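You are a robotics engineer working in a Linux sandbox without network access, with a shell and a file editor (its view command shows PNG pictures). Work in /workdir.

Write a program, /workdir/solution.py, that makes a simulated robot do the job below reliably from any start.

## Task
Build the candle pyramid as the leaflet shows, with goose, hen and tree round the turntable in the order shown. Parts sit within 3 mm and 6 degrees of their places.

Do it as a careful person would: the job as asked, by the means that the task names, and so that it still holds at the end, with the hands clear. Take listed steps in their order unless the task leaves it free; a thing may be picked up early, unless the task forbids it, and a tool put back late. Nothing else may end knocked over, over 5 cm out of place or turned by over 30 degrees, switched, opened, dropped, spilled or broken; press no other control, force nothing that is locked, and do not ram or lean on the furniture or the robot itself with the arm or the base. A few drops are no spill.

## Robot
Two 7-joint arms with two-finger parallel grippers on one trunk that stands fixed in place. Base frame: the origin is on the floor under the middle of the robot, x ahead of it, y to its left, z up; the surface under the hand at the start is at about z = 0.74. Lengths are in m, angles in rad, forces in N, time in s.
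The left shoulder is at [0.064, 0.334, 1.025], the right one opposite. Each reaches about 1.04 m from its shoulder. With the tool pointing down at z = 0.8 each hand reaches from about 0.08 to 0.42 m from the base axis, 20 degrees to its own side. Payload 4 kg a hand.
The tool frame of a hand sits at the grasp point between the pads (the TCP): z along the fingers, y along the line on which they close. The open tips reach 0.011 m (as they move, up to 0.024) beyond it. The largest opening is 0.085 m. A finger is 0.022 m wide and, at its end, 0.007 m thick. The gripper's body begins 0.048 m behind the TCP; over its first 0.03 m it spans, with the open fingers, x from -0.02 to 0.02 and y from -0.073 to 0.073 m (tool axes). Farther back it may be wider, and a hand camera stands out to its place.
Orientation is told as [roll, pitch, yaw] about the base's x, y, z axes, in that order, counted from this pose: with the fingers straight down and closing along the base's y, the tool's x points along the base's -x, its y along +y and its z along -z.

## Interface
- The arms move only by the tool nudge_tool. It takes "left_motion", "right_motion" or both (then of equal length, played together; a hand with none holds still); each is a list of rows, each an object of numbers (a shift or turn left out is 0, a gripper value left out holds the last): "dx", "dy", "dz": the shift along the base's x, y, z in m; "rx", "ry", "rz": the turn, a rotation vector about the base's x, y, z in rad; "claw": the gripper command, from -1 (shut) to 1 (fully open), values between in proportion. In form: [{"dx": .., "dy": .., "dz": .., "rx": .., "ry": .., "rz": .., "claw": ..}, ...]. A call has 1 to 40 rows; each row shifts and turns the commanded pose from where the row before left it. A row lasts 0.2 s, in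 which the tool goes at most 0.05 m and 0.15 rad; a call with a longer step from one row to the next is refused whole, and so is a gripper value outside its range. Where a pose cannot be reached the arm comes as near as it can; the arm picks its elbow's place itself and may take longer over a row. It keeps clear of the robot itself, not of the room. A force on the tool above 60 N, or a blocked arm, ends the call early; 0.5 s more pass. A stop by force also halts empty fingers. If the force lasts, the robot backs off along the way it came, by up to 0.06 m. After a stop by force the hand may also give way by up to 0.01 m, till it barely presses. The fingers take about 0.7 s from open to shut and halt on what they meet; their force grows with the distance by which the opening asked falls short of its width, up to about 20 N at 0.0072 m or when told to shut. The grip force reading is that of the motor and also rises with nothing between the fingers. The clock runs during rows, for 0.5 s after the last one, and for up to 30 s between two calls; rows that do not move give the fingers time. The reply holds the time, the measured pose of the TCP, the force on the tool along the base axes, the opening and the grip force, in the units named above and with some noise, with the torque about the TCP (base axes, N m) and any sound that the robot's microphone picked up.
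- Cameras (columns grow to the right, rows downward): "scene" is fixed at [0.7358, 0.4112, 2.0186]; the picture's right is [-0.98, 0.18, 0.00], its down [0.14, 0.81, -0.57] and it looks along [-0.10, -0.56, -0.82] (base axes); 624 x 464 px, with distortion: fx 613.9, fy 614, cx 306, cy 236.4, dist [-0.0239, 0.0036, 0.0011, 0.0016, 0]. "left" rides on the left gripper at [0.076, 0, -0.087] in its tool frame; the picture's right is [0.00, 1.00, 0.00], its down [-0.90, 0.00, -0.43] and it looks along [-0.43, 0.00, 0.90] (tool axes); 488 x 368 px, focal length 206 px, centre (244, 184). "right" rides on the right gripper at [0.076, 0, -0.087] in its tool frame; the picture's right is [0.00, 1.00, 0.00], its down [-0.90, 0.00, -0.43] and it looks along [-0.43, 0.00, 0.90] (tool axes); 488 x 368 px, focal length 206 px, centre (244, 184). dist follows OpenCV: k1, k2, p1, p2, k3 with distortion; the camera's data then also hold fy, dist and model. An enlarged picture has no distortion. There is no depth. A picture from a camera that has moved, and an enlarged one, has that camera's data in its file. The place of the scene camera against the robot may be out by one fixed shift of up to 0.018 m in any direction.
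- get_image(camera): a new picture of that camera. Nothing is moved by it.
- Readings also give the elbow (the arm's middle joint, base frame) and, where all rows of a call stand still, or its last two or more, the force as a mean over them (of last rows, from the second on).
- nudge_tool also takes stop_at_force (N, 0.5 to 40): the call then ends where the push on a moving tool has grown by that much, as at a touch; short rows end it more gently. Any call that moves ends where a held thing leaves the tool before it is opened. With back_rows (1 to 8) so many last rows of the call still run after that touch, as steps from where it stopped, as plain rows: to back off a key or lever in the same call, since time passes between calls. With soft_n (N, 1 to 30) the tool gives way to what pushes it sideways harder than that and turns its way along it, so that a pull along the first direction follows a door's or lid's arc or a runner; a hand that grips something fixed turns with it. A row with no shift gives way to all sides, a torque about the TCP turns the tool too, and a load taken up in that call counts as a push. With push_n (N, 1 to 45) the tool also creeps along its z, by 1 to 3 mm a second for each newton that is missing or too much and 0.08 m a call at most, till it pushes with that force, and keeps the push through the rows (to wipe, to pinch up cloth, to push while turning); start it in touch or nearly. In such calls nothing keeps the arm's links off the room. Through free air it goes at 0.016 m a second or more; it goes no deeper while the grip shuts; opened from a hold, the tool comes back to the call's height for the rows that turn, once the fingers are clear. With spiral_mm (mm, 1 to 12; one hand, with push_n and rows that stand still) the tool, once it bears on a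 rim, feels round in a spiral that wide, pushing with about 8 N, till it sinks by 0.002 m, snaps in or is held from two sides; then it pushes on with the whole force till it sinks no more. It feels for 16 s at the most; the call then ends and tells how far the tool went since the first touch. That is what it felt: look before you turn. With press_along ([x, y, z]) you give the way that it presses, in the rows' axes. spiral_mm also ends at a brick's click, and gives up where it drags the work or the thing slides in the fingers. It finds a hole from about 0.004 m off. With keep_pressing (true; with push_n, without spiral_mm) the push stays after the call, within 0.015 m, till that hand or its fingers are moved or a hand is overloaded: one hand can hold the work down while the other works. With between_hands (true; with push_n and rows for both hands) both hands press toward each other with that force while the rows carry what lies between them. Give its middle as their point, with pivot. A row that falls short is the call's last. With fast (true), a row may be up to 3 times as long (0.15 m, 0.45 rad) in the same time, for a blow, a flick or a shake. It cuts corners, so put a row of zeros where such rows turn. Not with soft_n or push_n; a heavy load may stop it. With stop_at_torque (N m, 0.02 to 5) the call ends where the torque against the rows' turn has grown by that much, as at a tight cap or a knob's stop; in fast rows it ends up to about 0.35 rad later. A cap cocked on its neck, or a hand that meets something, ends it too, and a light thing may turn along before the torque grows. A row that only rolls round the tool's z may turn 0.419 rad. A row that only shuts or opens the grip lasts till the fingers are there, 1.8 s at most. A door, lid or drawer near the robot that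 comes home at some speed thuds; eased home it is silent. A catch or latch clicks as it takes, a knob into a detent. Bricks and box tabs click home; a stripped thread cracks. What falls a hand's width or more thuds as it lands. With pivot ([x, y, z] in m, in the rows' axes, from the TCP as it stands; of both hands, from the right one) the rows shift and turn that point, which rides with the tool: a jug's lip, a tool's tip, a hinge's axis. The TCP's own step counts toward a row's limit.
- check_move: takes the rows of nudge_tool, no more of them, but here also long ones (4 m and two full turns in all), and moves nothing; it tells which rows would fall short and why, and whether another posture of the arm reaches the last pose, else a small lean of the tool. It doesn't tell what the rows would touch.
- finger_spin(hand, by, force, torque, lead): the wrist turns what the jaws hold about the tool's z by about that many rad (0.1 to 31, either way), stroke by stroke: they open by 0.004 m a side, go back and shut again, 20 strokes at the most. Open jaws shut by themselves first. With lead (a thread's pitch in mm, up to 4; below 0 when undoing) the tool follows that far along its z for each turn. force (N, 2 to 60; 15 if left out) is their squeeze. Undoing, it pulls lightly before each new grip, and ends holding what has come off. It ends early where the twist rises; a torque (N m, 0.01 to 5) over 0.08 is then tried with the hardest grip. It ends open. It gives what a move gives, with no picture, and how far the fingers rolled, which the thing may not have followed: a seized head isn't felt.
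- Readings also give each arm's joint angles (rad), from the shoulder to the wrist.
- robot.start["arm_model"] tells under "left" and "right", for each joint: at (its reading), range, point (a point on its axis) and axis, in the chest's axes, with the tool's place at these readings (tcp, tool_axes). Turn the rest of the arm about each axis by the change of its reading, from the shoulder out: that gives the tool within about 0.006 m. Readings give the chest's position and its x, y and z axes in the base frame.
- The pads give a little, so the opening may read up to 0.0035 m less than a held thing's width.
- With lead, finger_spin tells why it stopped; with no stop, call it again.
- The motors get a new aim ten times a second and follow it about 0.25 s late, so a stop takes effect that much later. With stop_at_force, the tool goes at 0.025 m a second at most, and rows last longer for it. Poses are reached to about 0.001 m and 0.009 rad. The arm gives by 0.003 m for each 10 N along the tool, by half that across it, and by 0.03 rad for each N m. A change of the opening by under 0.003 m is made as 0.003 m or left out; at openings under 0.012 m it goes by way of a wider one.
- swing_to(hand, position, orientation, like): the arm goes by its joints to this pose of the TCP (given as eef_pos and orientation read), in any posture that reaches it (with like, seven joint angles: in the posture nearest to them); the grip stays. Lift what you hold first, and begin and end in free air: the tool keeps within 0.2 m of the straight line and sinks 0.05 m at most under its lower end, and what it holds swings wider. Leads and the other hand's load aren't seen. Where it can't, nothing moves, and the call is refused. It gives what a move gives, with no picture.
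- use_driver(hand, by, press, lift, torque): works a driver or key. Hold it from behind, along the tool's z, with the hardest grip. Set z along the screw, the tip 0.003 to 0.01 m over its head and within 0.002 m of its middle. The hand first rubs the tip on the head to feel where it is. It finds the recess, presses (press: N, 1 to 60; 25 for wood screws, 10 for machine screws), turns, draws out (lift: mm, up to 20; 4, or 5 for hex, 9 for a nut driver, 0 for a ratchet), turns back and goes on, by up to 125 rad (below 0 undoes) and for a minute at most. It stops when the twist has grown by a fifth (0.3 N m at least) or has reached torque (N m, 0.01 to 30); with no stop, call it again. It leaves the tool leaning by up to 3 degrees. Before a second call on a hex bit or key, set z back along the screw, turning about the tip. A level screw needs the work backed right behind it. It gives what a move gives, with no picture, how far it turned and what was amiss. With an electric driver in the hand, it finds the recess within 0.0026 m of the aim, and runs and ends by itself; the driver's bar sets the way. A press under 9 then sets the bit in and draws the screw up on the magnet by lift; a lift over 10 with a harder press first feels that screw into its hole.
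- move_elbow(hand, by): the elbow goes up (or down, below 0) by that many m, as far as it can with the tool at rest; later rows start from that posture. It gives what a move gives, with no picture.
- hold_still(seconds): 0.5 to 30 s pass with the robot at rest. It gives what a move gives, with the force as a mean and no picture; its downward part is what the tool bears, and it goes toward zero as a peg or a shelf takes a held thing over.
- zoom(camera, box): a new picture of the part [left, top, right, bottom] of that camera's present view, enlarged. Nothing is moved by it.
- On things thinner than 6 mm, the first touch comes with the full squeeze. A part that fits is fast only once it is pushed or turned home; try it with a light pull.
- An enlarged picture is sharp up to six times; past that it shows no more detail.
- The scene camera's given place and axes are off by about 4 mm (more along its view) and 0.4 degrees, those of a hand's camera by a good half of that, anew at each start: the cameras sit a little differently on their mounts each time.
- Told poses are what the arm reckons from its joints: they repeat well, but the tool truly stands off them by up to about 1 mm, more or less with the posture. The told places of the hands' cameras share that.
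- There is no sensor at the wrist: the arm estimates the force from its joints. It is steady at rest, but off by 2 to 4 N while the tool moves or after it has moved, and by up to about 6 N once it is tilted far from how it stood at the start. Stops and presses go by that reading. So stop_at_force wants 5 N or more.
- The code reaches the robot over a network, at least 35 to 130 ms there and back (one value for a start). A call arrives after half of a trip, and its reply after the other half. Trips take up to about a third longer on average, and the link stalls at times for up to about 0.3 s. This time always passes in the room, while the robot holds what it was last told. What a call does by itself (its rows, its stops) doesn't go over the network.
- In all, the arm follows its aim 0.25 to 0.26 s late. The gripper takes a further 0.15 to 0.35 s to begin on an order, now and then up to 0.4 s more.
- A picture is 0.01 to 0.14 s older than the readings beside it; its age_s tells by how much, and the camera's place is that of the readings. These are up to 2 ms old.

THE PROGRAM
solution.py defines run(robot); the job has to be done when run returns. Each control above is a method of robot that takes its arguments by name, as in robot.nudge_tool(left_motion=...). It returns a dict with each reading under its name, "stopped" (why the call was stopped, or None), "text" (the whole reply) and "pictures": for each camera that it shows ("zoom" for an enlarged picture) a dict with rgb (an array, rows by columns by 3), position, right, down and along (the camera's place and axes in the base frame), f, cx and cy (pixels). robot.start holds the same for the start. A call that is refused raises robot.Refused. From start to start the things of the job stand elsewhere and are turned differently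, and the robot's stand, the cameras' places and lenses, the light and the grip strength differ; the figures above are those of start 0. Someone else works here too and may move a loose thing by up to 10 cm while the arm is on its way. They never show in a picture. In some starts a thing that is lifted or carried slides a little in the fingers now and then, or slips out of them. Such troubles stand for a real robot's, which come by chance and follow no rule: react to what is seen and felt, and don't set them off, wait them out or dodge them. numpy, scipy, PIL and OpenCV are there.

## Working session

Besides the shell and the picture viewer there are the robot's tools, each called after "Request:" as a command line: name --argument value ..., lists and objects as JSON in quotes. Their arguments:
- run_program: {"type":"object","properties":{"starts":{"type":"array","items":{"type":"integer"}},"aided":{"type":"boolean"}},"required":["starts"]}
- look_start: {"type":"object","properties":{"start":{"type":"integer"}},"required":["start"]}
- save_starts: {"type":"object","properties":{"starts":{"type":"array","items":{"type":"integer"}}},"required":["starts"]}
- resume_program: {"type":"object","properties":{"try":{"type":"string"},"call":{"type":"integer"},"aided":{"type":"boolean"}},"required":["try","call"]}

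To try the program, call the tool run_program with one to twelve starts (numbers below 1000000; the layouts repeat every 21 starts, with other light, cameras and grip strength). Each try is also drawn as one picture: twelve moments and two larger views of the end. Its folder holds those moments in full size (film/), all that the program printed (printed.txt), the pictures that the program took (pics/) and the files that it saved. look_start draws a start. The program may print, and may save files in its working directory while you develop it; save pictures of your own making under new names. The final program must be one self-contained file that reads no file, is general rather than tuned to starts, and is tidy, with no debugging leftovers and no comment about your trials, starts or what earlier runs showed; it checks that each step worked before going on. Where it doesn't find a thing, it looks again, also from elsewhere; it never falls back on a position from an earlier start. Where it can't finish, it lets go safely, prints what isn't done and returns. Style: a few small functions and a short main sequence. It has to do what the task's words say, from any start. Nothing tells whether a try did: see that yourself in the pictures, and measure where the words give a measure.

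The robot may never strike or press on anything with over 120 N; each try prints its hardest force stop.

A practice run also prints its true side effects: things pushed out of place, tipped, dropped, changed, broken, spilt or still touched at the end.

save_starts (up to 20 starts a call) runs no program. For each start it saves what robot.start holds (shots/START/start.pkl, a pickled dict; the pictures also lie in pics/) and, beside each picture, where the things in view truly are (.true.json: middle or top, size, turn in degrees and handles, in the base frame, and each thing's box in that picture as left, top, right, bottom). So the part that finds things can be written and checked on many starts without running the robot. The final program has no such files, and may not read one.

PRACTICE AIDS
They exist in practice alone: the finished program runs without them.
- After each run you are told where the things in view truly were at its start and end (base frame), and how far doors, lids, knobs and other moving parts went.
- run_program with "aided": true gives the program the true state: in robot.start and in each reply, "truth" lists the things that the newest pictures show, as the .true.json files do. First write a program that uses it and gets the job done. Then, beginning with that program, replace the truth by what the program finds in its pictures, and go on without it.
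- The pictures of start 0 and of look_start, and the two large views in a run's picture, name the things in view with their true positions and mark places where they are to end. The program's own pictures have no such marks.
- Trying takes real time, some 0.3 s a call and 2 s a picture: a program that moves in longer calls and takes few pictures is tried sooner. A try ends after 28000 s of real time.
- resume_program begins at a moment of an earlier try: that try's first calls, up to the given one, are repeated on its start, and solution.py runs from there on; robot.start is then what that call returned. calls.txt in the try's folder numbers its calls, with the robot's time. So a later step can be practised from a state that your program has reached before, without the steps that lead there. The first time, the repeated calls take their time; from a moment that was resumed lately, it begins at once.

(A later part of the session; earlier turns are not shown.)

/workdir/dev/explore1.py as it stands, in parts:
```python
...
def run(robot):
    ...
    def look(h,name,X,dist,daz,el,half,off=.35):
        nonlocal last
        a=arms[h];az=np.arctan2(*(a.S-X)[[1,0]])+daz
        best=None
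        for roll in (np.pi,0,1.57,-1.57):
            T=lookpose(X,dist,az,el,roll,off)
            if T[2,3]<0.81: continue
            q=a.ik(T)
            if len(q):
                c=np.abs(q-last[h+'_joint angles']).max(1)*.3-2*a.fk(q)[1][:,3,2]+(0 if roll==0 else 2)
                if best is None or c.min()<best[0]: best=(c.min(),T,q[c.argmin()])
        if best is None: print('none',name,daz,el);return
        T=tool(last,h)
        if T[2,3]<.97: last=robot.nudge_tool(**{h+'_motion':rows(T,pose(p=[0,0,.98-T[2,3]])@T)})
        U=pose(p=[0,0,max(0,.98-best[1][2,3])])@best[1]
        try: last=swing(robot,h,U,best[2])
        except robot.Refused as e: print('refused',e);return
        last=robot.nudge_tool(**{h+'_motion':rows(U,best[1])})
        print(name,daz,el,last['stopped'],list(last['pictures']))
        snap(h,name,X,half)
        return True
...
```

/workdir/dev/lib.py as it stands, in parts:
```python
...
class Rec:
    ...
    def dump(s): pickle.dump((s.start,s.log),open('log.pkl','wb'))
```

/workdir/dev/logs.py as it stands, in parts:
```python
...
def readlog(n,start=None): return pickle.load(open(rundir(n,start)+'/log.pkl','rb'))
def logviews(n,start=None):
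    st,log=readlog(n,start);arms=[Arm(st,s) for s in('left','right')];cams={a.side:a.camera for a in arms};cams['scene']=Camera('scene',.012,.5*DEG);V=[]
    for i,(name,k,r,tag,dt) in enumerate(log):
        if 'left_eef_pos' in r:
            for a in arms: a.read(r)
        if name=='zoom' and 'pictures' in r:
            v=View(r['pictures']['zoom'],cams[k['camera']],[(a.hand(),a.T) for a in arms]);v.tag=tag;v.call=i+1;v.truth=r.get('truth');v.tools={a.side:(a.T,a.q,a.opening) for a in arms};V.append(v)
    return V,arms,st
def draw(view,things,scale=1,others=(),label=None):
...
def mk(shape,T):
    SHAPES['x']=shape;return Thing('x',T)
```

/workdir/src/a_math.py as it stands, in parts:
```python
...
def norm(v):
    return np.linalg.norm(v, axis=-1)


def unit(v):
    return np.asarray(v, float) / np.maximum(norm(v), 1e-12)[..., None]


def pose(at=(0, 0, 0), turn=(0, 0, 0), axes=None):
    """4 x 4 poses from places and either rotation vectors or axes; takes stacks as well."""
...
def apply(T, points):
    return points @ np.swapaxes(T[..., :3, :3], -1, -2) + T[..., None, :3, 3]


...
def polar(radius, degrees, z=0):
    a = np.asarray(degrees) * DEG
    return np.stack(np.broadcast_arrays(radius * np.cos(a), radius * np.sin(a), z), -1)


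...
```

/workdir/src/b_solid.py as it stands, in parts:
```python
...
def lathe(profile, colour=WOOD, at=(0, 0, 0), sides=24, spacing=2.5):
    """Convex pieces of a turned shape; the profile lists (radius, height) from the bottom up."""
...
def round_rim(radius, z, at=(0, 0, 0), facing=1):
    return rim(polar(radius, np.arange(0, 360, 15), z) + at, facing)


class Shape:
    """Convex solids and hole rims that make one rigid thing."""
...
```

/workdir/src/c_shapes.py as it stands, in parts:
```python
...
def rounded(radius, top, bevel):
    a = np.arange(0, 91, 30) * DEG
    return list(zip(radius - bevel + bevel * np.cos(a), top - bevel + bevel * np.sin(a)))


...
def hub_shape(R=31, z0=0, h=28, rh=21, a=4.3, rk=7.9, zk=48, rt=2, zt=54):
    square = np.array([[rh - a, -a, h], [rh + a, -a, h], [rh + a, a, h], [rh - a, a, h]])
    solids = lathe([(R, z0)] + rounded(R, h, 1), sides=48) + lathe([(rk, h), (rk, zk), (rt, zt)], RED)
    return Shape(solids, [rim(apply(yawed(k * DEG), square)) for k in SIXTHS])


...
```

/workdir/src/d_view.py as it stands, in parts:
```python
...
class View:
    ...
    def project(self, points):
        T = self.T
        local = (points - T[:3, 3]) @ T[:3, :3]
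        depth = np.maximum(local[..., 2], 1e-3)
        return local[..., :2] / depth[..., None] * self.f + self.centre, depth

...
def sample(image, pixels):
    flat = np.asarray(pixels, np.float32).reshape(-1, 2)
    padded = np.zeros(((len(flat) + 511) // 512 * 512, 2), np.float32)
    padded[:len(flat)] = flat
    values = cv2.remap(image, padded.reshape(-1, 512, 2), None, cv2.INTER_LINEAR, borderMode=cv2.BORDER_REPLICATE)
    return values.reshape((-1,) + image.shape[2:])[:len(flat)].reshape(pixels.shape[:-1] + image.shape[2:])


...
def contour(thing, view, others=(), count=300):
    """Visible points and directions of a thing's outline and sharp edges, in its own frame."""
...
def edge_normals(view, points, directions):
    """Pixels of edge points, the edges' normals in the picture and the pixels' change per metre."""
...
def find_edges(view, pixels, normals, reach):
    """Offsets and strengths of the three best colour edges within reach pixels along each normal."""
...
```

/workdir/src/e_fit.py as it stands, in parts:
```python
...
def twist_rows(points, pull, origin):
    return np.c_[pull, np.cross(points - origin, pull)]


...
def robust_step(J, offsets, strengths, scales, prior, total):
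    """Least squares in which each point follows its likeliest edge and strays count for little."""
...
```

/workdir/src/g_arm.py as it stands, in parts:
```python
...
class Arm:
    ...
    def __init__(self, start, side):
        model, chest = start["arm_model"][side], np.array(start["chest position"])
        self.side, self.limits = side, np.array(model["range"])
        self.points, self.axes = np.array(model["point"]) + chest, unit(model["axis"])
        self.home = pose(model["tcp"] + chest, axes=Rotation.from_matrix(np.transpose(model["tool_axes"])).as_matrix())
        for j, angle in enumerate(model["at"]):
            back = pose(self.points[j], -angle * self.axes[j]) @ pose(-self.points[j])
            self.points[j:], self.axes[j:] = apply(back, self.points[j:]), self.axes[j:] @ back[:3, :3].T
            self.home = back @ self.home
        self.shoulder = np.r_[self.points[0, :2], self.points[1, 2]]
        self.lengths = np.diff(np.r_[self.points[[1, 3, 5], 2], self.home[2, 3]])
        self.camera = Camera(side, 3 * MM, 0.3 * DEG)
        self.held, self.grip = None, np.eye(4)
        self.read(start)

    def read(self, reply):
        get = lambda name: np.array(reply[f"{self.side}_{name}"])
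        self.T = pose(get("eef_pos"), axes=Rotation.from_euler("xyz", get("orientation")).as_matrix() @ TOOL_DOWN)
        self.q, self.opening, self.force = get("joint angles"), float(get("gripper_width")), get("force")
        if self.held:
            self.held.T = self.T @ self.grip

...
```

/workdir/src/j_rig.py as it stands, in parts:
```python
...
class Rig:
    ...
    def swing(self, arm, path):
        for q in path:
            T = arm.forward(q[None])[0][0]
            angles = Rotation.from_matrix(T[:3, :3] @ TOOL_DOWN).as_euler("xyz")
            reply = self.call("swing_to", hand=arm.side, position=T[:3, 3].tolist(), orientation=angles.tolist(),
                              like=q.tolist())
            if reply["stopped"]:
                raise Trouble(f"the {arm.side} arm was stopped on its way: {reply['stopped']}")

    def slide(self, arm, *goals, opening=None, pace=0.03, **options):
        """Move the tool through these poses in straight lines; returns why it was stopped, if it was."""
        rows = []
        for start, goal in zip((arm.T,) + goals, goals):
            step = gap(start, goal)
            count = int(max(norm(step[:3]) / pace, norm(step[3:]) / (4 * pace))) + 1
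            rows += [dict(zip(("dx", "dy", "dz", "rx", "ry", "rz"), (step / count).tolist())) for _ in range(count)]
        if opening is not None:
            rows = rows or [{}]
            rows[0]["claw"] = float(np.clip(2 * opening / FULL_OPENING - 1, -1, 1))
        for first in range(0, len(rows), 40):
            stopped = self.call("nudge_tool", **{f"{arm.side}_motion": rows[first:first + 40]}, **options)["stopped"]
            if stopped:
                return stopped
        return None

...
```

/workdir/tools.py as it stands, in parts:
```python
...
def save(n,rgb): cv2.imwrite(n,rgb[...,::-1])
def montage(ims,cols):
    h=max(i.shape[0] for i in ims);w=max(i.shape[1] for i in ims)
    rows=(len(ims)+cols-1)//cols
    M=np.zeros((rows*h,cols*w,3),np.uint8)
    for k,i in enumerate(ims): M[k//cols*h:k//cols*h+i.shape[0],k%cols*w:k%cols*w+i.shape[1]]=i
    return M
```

```bash
cd /workdir && cp solution.py dev/explore2.py && cat > dev/t4.py <<'E'
exec(open('/workdir/dev/logs.py').read())
st,log=readlog(8);last=st
for i,(n,k,r,tag,dt) in enumerate(log):
    if n=='swing_to' and i<70:
        h=k['hand'];dq=np.array(k['like'])-last[h+'_joint angles'];print(i,tag,'dq max %.2f j%d'%(abs(dq).max(),abs(dq).argmax()+1),'dist %.2f'%norm(np.subtract(k['position'],last[h+'_eef_pos'])),'dt %.1f real %.1f'%(r['clock']-last['clock'],dt),'qerr %.3f'%abs(np.subtract(k['like'],r[h+'_joint angles'])).max(),np.round(np.subtract(k['position'],r[h+'_eef_pos'])*1e3,1),r[h+'_force'])
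    if n=='nudge_tool': print(i,tag,len(k['right_motion']),'dt %.1f real %.1f'%(r['clock']-last['clock'],dt),r['right_eef_pos'],r['right_orientation'],r['right_gripper_width'],r['right_joint angles'],r['right_force'])
    if 'left_eef_pos' in r: last=r
print(sum(l[4] for l in log),sum(l[4] for l in log if l[0]=='zoom'),sum(1 for l in log if l[0]=='zoom'))
V,arms,st=logviews(8)
print([(i,v.tag) for i,v in enumerate(V)])
v=V[2];print(gap(v.tools['right'][0]@HAND_CAMERA,v.told))
E
python3 dev/t4.py
```

```text
0  dq max 0.54 j1 dist 0.19 dt 2.3 real 2.1 qerr 0.003 [ 0.1 -0.2  0.2] [0.2, -2.0, 1.0]
1 hand 14 dt 3.4 real 2.9 [0.4194, -0.0505, 1.0495] [-0.003, -0.005, 1.555] 0.0852 [0.047, 1.134, -2.021, 1.389, 1.176, 2.049, 3.061] [-0.3, -0.2, 1.6]
3 hand 1 dt 1.6 real 1.3 [0.419, -0.0504, 1.049] [-0.005, -0.002, 1.555] 0.0197 [0.049, 1.133, -2.018, 1.389, 1.175, 2.049, 3.061] [-0.8, -0.3, 2.0]
6 hand 7 dt 2.2 real 1.5 [0.4185, -0.0494, 1.049] [-0.004, 0.003, 0.752] 0.0197 [-0.031, 0.911, -1.691, 1.377, 0.932, 1.787, 2.436] [-0.6, -1.5, 1.2]
8 hand 14 dt 3.6 real 2.8 [0.4188, -0.0502, 1.0496] [-0.005, 0.0, -0.818] 0.0197 [-0.031, 0.696, -1.349, 1.375, 0.674, 1.587, 1.077] [-0.4, 0.2, 0.3]
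10 tiny 1 dt 0.8 real 0.6 [0.4187, -0.0503, 1.0497] [-0.004, -0.001, -0.817] 0.0197 [-0.031, 0.695, -1.349, 1.379, 0.675, 1.585, 1.077] [-0.7, -0.1, 0.2]
11 tiny 1 dt 0.7 real 0.6 [0.4195, -0.05, 1.0494] [-0.004, -0.001, -0.817] 0.0197 [-0.03, 0.696, -1.349, 1.375, 0.675, 1.587, 1.079] [-1.5, 0.5, 0.1]
12 tiny 1 dt 0.8 real 0.7 [0.4195, -0.05, 1.0494] [-0.004, -0.001, -0.817] 0.0197 [-0.03, 0.696, -1.349, 1.375, 0.675, 1.587, 1.079] [-1.5, 0.5, 0.2]
13 tiny 1 dt 0.7 real 0.7 [0.4177, -0.0506, 1.0484] [-0.004, -0.001, -0.817] 0.0197 [-0.033, 0.695, -1.351, 1.384, 0.674, 1.58, 1.075] [-1.0, 0.7, 0.3]
14 tiny 1 dt 0.8 real 0.7 [0.4231, -0.0463, 1.0538] [-0.004, -0.002, -0.799] 0.0197 [-0.014, 0.702, -1.346, 1.346, 0.681, 1.604, 1.101] [-0.9, -1.1, 0.3]
15 tiny 1 dt 1.6 real 1.2 [0.4228, -0.0455, 1.0536] [-0.004, -0.002, -0.799] 0.0852 [-0.012, 0.702, -1.344, 1.346, 0.681, 1.604, 1.1] [-0.7, -0.3, 0.5]
16 tiny dq max 1.30 j7 dist 0.14 dt 4.7 real 3.7 qerr 0.008 [ 0.2 -0.1  0.6] [0.2, 1.6, -0.1]
17 tiny dq max 2.22 j7 dist 0.29 dt 7.2 real 5.0 qerr 0.045 [ 0.  -0.3  0. ] [0.7, -0.5, -0.1]
18 base dq max 0.83 j4 dist 0.30 dt 3.0 real 2.5 qerr 0.023 [ 0.2 -0.2  0.3] [-0.9, -0.1, 0.4]
20 base dq max 0.34 j2 dist 0.18 dt 1.9 real 1.2 qerr 0.052 [ 0.3  0.2 -0.4] [0.7, -2.0, -2.4]
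22 base dq max 0.81 j1 dist 0.17 dt 3.1 real 2.7 qerr 0.015 [-0.  -0.4  0.4] [-0.9, -1.3, 1.0]
24 base dq max 0.66 j5 dist 0.15 dt 2.9 real 2.1 qerr 0.065 [-0.3 -0.4 -0.2] [-0.1, -1.0, -1.7]
25 base dq max 0.92 j5 dist 0.27 dt 3.4 real 2.7 qerr 0.014 [-0.6  0.  -0.5] [-0.5, -0.9, -2.2]
27 base dq max 0.83 j7 dist 0.20 dt 3.5 real 2.8 qerr 0.041 [ 0.2  0.4 -0.5] [1.4, -3.2, -1.6]
28 base dq max 0.72 j7 dist 0.08 dt 2.8 real 2.1 qerr 0.024 [-0.3  0.2  0.3] [0.0, -2.7, -0.8]
30 base dq max 1.12 j7 dist 0.19 dt 4.2 real 3.1 qerr 0.042 [-0.1 -0.5  0.1] [-1.7, -1.2, -0.3]
32 base dq max 0.37 j6 dist 0.17 dt 2.3 real 1.8 qerr 0.015 [ 0.5 -0.5 -0.5] [0.4, -1.5, 0.0]
33 base dq max 0.17 j2 dist 0.07 dt 1.1 real 1.6 qerr 0.017 [-0.4 -0.1  1. ] [-1.0, -1.7, 0.3]
35 stand dq max 0.26 j2 dist 0.21 dt 1.9 real 1.4 qerr 0.011 [ 0.1 -0.2 -0.3] [0.2, -2.2, 0.5]
36 stand dq max 0.68 j1 dist 0.07 dt 2.5 real 1.9 qerr 0.006 [ 0.4 -0.3  0.1] [0.1, -2.3, -2.0]
38 stand dq max 0.68 j5 dist 0.17 dt 2.8 real 2.1 qerr 0.031 [-0.4 -0.3 -0.3] [0.4, 0.3, 2.5]
40 stand dq max 0.63 j6 dist 0.37 dt 4.7 real 3.9 qerr 0.008 [-0.4 -0.5  0. ] [-1.8, -2.1, 0.1]
41 stand dq max 0.88 j6 dist 0.23 dt 3.3 real 3.2 qerr 0.044 [-0.1 -0.4  0.3] [-0.5, -3.9, -0.7]
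42 stand dq max 0.93 j6 dist 0.15 dt 3.4 real 2.6 qerr 0.022 [-0.1 -0.1  0.3] [1.1, -2.2, -1.0]
44 yoke dq max 0.16 j6 dist 0.07 dt 1.5 real 1.1 qerr 0.005 [ 0.2 -0.3  0. ] [-0.5, -2.2, -3.2]
45 yoke dq max 1.19 j7 dist 0.22 dt 4.1 real 3.2 qerr 0.040 [-0.  -0.4  0.3] [-2.3, -1.8, -0.9]
47 yoke dq max 0.46 j1 dist 0.18 dt 2.1 real 1.9 qerr 0.016 [ 0.  -0.  -0.2] [-0.5, -1.1, -2.1]
48 yoke dq max 0.30 j1 dist 0.11 dt 1.5 real 1.3 qerr 0.011 [-0.2  0.1 -0.7] [0.0, -1.2, -0.8]
50 yoke dq max 0.66 j7 dist 0.10 dt 2.8 real 2.2 qerr 0.047 [-0.1 -0.5 -0.8] [-0.4, -2.2, -2.3]
51 yoke dq max 0.59 j7 dist 0.15 dt 2.3 real 3.1 qerr 0.035 [-0.1  0.3  0.4] [0.0, -3.1, -3.9]
53 turntable dq max 0.53 j2 dist 0.21 dt 2.2 real 2.1 qerr 0.023 [ 0.6  0.3 -0.2] [0.3, -0.4, -2.0]
55 turntable dq max 1.01 j5 dist 0.19 dt 3.8 real 2.9 qerr 0.004 [0.2 0.3 0.1] [0.6, 0.1, 2.1]
57 turntable dq max 0.56 j1 dist 0.30 dt 2.6 real 2.8 qerr 0.006 [ 0.2 -0.2  0.2] [3.4, -0.3, 0.5]
58 turntable dq max 1.23 j5 dist 0.21 dt 4.2 real 4.5 qerr 0.046 [-0.3  0.1 -0.5] [-1.7, -3.6, -2.7]
60 goose dq max 0.49 j2 dist 0.26 dt 2.5 real 2.0 qerr 0.013 [-0.2  0.2 -0.5] [-1.3, -0.5, -3.1]
61 goose dq max 1.53 j5 dist 0.46 dt 5.1 real 4.2 qerr 0.028 [0.  0.  0.7] [0.3, -1.0, 0.4]
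63 goose dq max 0.69 j5 dist 0.14 dt 3.0 real 2.3 qerr 0.007 [-0.2 -0.3 -0.6] [1.3, -0.8, -0.4]
64 goose dq max 0.66 j5 dist 0.11 dt 2.7 real 2.1 qerr 0.006 [0.1 0.2 0.3] [1.5, 0.2, -1.1]
66 hen dq max 1.97 j7 dist 0.07 dt 6.6 real 5.5 qerr 0.013 [ 0.3 -0.4 -0.2] [-0.4, -2.1, -2.2]
68 hen dq max 1.87 j3 dist 0.43 dt 5.6 real 5.1 qerr 0.050 [-0.1  0.7 -0.1] [1.9, -1.7, -2.1]
69 rack dq max 1.35 j3 dist 0.47 dt 4.3 real 3.4 qerr 0.006 [-0.2 -0.7  0.9] [-0.8, -2.0, 0.4]
201.98095893859863 39.2261118888855 40
[(0, 'hand'), (1, 'hand'), (2, 'hand'), (3, 'hand'), (4, 'hand'), (5, 'base'), (6, 'base'), (7, 'base'), (8, 'base'), (9, 'base'), (10, 'base'), (11, 'base'), (12, 'stand'), (13, 'stand'), (14, 'stand'), (15, 'yoke'), (16, 'yoke'), (17, 'yoke'), (18, 'turntable'), (19, 'turntable'), (20, 'turntable'), (21, 'goose'), (22, 'goose'), (23, 'hen'), (24, 'rack'), (25, 'rack'), (26, 'rack'), (27, 'hub'), (28, 'hub'), (29, 'hub'), (30, 'hub'), (31, 'vane'), (32, 'vane'), (33, 'vane'), (34, 'vane'), (35, 'vane'), (36, 'vane'), (37, 'tree'), (38, 'leaflet'), (39, 'leaflet')]
[-0.0003  0.0006 -0.0002  0.0007  0.0007 -0.0012]
```

```bash
cd /workdir && cat > dev/t4.py <<'E'
exec(open('/workdir/dev/logs.py').read())
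V,arms,st=logviews(8)
save('tmp/a.png',montage([draw(V[i],[],.8,label=i) for i in [0,1,2,12,14,15,18,19,20,21,22,23,24,25,26,29,37,38,39,33]],5))
E
python3 dev/t4.py
```

```text
(no output)
```

View /workdir/tmp/a.png

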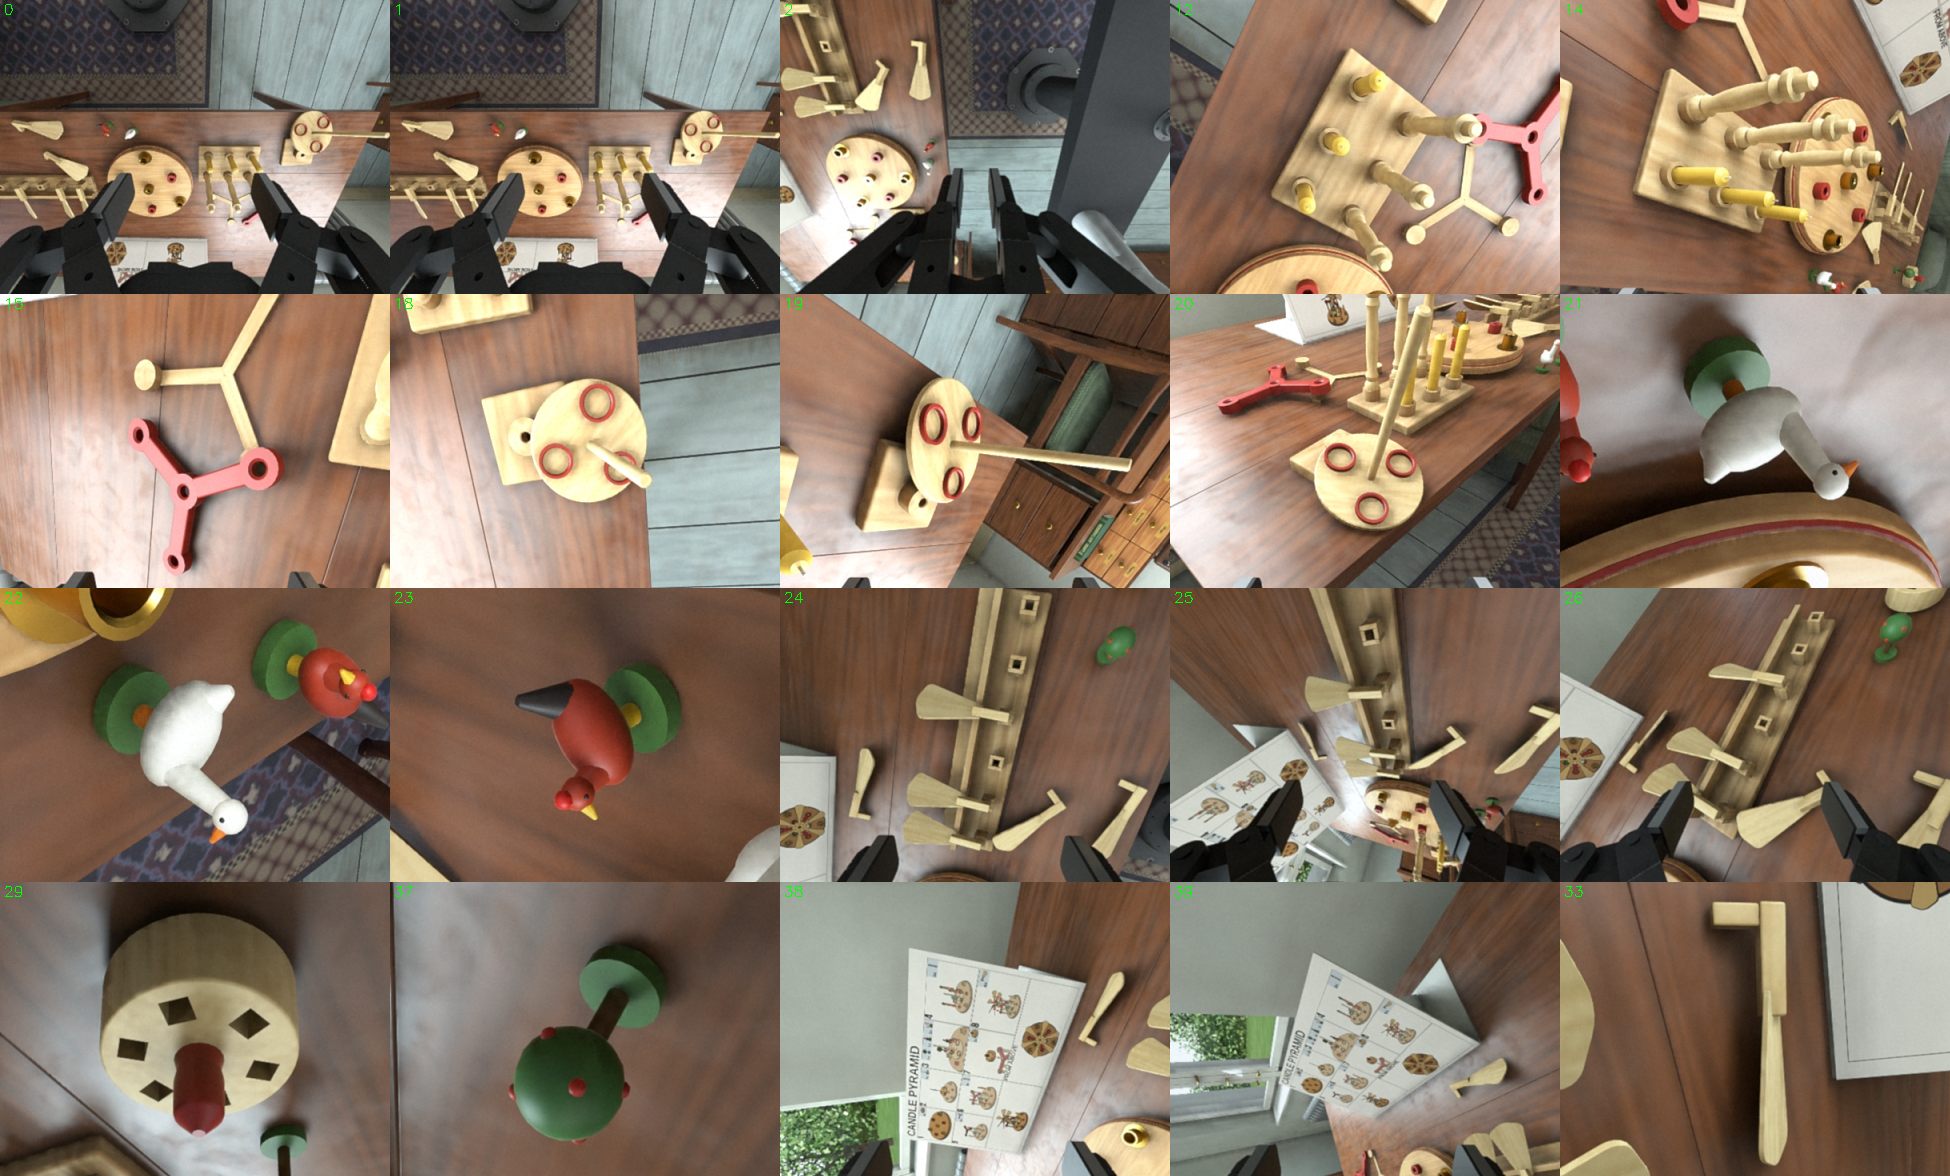

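```bash
cd /workdir && cat > dev/tune.py <<'E'
exec(open('/workdir/dev/logs.py').read())
import inspect
def defaults(f): return {k:v.default for k,v in inspect.signature(f).parameters.items()}
FREE=np.repeat([.02,.3],3);UP=np.array([.02,.02,.003,.005,.005,.5]);FLAT=np.array([.02,.02,1e-4,1e-3,1e-3,.5])
def tune(make,P,groups,names=None,rounds=4,reach=2*MM,others=(),sig=1.,quiet=False):
    P=dict(P);names=list(P) if names is None else names
    for it in range(rounds):
        sh=make(**P);H=0;g=0;ms=[]
        var=[make(**{**P,n:P[n]+.1}) for n in names]
        trees=[cKDTree(np.c_[s.edges[:,:3],.003*abs(s.edges[:,3:6])]) for s in var]
        for Ts,views,sp in groups:
            th=[mk(sh,T) for T in Ts];fit(th,views,[sp]*len(th),others,reach=reach);Ts[:]=[t.T for t in th];ms+=[round(float(t.match),2) for t in th]
            for t in th:
                A=[];b=[]
                for k,v in enumerate(views):
                    e=contour(t,v,th+list(others),600)
                    if len(e)<10: continue
                    Xw=apply(t.T,e[:,:3]);px,n,pull=edge_normals(v,Xw,e[:,3:]@t.T[:3,:3].T)
                    span=max(3,reach/(1+it*.4)*np.median(norm(pull)))
                    off,st=find_edges(v,px,n,span)
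                    J=np.zeros((len(e),len(names)+6+6*len(views)))
                    for j,s in enumerate(var):
                        _,i=trees[j].query(np.c_[e[:,:3],.003*abs(e[:,3:6])])
                        d=s.edges[i,:3]-e[:,:3];d-=e[:,3:6]*(d*e[:,3:6]).sum(1)[:,None]
                        d[norm(d)>.4*MM]=0
                        J[:,j]=(d@t.T[:3,:3].T*pull).sum(1)/.1
                    J[:,len(names):len(names)+6]=twist_rows(Xw,pull,t.T[:3,3])
                    J[:,len(names)+6+6*k:][:,:6]=-twist_rows(Xw,pull,v.T[:3,3])
                    A.append(J);b.append((off,st,np.full(len(e),span)))
                if not A: continue
                J=np.vstack(A);off,st,sc=map(np.concatenate,zip(*b))
                prior=np.r_[np.full(len(names),sig),sp,np.tile(VIEW_SLIP,len(views))]**-2.
                step,info=robust_step(J,off,st,sc,prior,0*prior)
                n=len(names);Hs=np.linalg.inv(np.linalg.inv(info)[:n,:n]);H=H+Hs;g=g+Hs@step[:n]
        d=np.linalg.solve(H,g)
        for n,x in zip(names,d): P[n]=float(P[n]+x)
    print(ms,', '.join(f'{n}={P[n]:.2f}' for n in names))
    if not quiet: print('   sd',np.sqrt(np.diag(np.linalg.inv(H))).round(2))
    return P
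def rect(v,o,ex,ey,xs,ys,s=6,step=5):
    gx=np.arange(xs[0],xs[1],1/s);gy=np.arange(ys[1],ys[0],-1/s)
    P=np.array(o)+MM*(gx[None,:,None]*ex+gy[:,None,None]*ey)
    im=sample(v.rgb,v.project(P)[0]).copy()
    for x in range(int(np.ceil(xs[0]/step))*step,xs[1],step):
        u=int((x-xs[0])*s);im[::4,u]=(0,255,255) if x%(2*step)==0 else (0,0,255)
        if x%(2*step)==0: cv2.putText(im,str(x),(u,10),0,.35,(255,255,255))
    for y in range(int(np.floor(ys[0]/step)+1)*step,ys[1],step):
        u=int((ys[1]-y)*s);im[u,::4]=(0,255,255) if y%(2*step)==0 else (0,0,255)
        if y%(2*step)==0: cv2.putText(im,str(y),(0,u),0,.4,(255,255,255))
    return im
def hcat(ims):
    h=max(i.shape[0] for i in ims);return np.hstack([np.pad(i,((0,h-i.shape[0]),(0,4),(0,0))) for i in ims])
def vcat(ims):
    h=max(i.shape[1] for i in ims);return np.vstack([np.pad(i,((0,4),(0,h-i.shape[1]),(0,0))) for i in ims])
def ray(v,u,w):
    C=v.T;return C[:3,3],unit(C[:3,:3]@np.r_[(np.array([u,w])-v.centre)/v.f,1])
def tri(*obs):
    A=0;b=0
    for p,u,v in obs:
        o,d=ray(p,u,v);M=np.eye(3)-np.outer(d,d);A=A+M;b=b+M@o
    return np.linalg.solve(A,b)
def onz(p,u,v,z):
    o,d=ray(p,u,v);return o+d*(z-o[2])/d[2]
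def best(shape,Ts,V,sp,reach=6*MM,others=()):
    L=[mk(shape,T) for T in Ts]
    for t in L: fit([t],V,[sp],others,reach=reach)
    return max(L,key=lambda t:t.match)
def euler(T): return np.r_[T[:3,3],Rotation.from_matrix(T[:3,:3]).as_euler('xyz',degrees=True)].round(4)
E
cat > dev/t5.py <<'E'
exec(open('/workdir/dev/tune.py').read())
V,arms,st=logviews(8)
def base(R0=118,h0=10,R=116.5,h=30,rs=76,r1=12.2,z1=43.5,hs=6.8,rc=96,r2=11,z2=48,hc=8.6,rf=17.5,zf=31,rb=13.1,zb=46,hb=5.3):
    s=lathe([(R0,0),(R0,h0)],sides=64,spacing=4)+lathe([(R,h0+4)]+rounded(R,h,2),sides=64,spacing=4);r=[]
    for a in (90,210,330):
        s+=lathe([(r1,h),(r1,z1)],RED,polar(rs,a));r+=[round_rim(hs,z1,polar(rs,a))]
        s+=lathe([(rf,h),(rf,zf),(r2,zf),(r2,z2)],OTHER,polar(rc,a+180));r+=[round_rim(hc,z2,polar(rc,a+180))]
    s+=lathe([(rb,h),(rb,zb)],OTHER);r+=[round_rim(hb,zb)]
    return Shape(s,r)
P=defaults(base);T=pose((.702,.131,.74),Z*-90*DEG);Vb=V[5:12]
for it in range(4):
    b=mk(base(**P),T);fit([b],Vb,[FLAT],reach=(6 if it==0 else 2)*MM,calibrate=True);print(euler(b.T),b.match,gap(np.eye(4),arms[0].camera.fix))
    Ts=[b.T];P=tune(base,P,[(Ts,Vb,FLAT)],[n for n in P if n not in('zf','z2')],2,quiet=True);T=Ts[0];P['zf']=P['h']+1
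b=mk(base(**P),T)
P=defaults(hub_shape);P['z0']=3;T=pose((.601,-.408,.74),Z*79*DEG);Vh=V[27:31]
for it in range(4):
    h=mk(hub_shape(**P),T);fit([h],Vh,[FLAT],reach=(6 if it==0 else 2)*MM,calibrate=True);print(euler(h.T),h.match,gap(np.eye(4),arms[1].camera.fix))
    Ts=[h.T];P=tune(hub_shape,P,[(Ts,Vh,FLAT)],[n for n in P if n not in('zt','R')],2,quiet=True);T=Ts[0]
h=mk(hub_shape(**P),T)
pickle.dump([a.camera.fix for a in arms],open('tmp/fix8.pkl','wb'))
save('tmp/a.png',vcat([hcat([draw(V[i],[b]) for i in (7,9,10,11)]),hcat([draw(V[i],[h]) for i in (27,29,30)]+[rect(V[15],(.8,.4,.745),X,Y,(-100,140),(-90,90),2,10)]),
 hcat([rect(V[12],(.64,.345,.752),X,Y,(-80,80),(-100,100),2.5,10),rect(V[24],(.72,-.2,.752),Y,-X,(-190,190),(-70,70),2.5,10),rect(V[18],(.6,.52,.752),X,Y,(-80,80),(-80,80),2.5,10)])]))
E
python3 dev/t5.py
```

```text
[  0.7003   0.132    0.7399  -0.0384   0.0377 -90.223 ] 0.672867222578576 [ 0.0024  0.0012 -0.0033 -0.0032 -0.0023  0.0013]
[0.72] R0=118.69, h0=10.96, R=116.29, h=29.96, rs=75.45, r1=12.10, z1=43.51, hs=5.40, rc=95.82, r2=10.78, hc=8.35, rf=17.28, rb=12.91, zb=45.80, hb=5.19
[  0.7004   0.1318   0.7399  -0.0625   0.1005 -90.1401] 0.7331838565022422 [ 0.0024  0.0014 -0.0028 -0.0024 -0.0026  0.0006]
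[0.74] R0=118.80, h0=12.75, R=116.01, h=30.01, rs=75.28, r1=12.09, z1=43.43, hs=5.03, rc=95.63, r2=10.77, hc=8.28, rf=17.26, rb=12.89, zb=45.81, hb=5.23
[  0.7005   0.1317   0.7398  -0.0809   0.1235 -90.1182] 0.7540566337893733 [ 0.0021  0.0012 -0.0022 -0.0022 -0.002   0.0005]
[0.83] R0=118.99, h0=13.66, R=115.65, h=30.11, rs=75.05, r1=12.05, z1=43.48, hs=5.02, rc=95.35, r2=10.73, hc=8.24, rf=17.22, rb=12.85, zb=45.87, hb=5.17
[  0.7006   0.1316   0.7397  -0.0926   0.1249 -90.0989] 0.8336495888678052 [ 0.002   0.0007 -0.0016 -0.0028 -0.002   0.0004]
[0.84] R0=119.55, h0=13.11, R=115.29, h=30.14, rs=74.83, r1=12.02, z1=43.45, hs=5.05, rc=95.11, r2=10.74, hc=8.21, rf=17.16, rb=12.85, zb=45.93, hb=5.25
[ 0.6005 -0.4068  0.74   -0.0119 -0.0303 78.7295] 0.8684745762711864 [-0.0006 -0.0031  0.0035  0.0011  0.0006 -0.0032]
[0.89] z0=4.14, h=28.07, rh=20.94, a=4.20, rk=7.84, zk=47.29, rt=1.98
[ 0.6005 -0.4068  0.7401 -0.0271 -0.0868 78.7322] 0.9052774018944519 [-0.0006 -0.0032  0.0036  0.0003  0.0007 -0.0036]
[0.97] z0=5.94, h=28.10, rh=20.93, a=4.20, rk=7.84, zk=47.29, rt=1.98
[ 0.6005 -0.4068  0.7401 -0.0154 -0.101  78.7179] 0.9673469387755103 [-0.0005 -0.0033  0.0036 -0.      0.0001 -0.0034]
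[0.97] z0=5.96, h=28.11, rh=20.93, a=4.20, rk=7.84, zk=47.29, rt=1.98
[ 0.6005 -0.4068  0.7401 -0.0065 -0.1099 78.7086] 0.965893587994543 [-0.0005 -0.0033  0.0036 -0.0001  0.     -0.0032]
[0.97] z0=5.97, h=28.12, rh=20.93, a=4.20, rk=7.84, zk=47.28, rt=1.98
```

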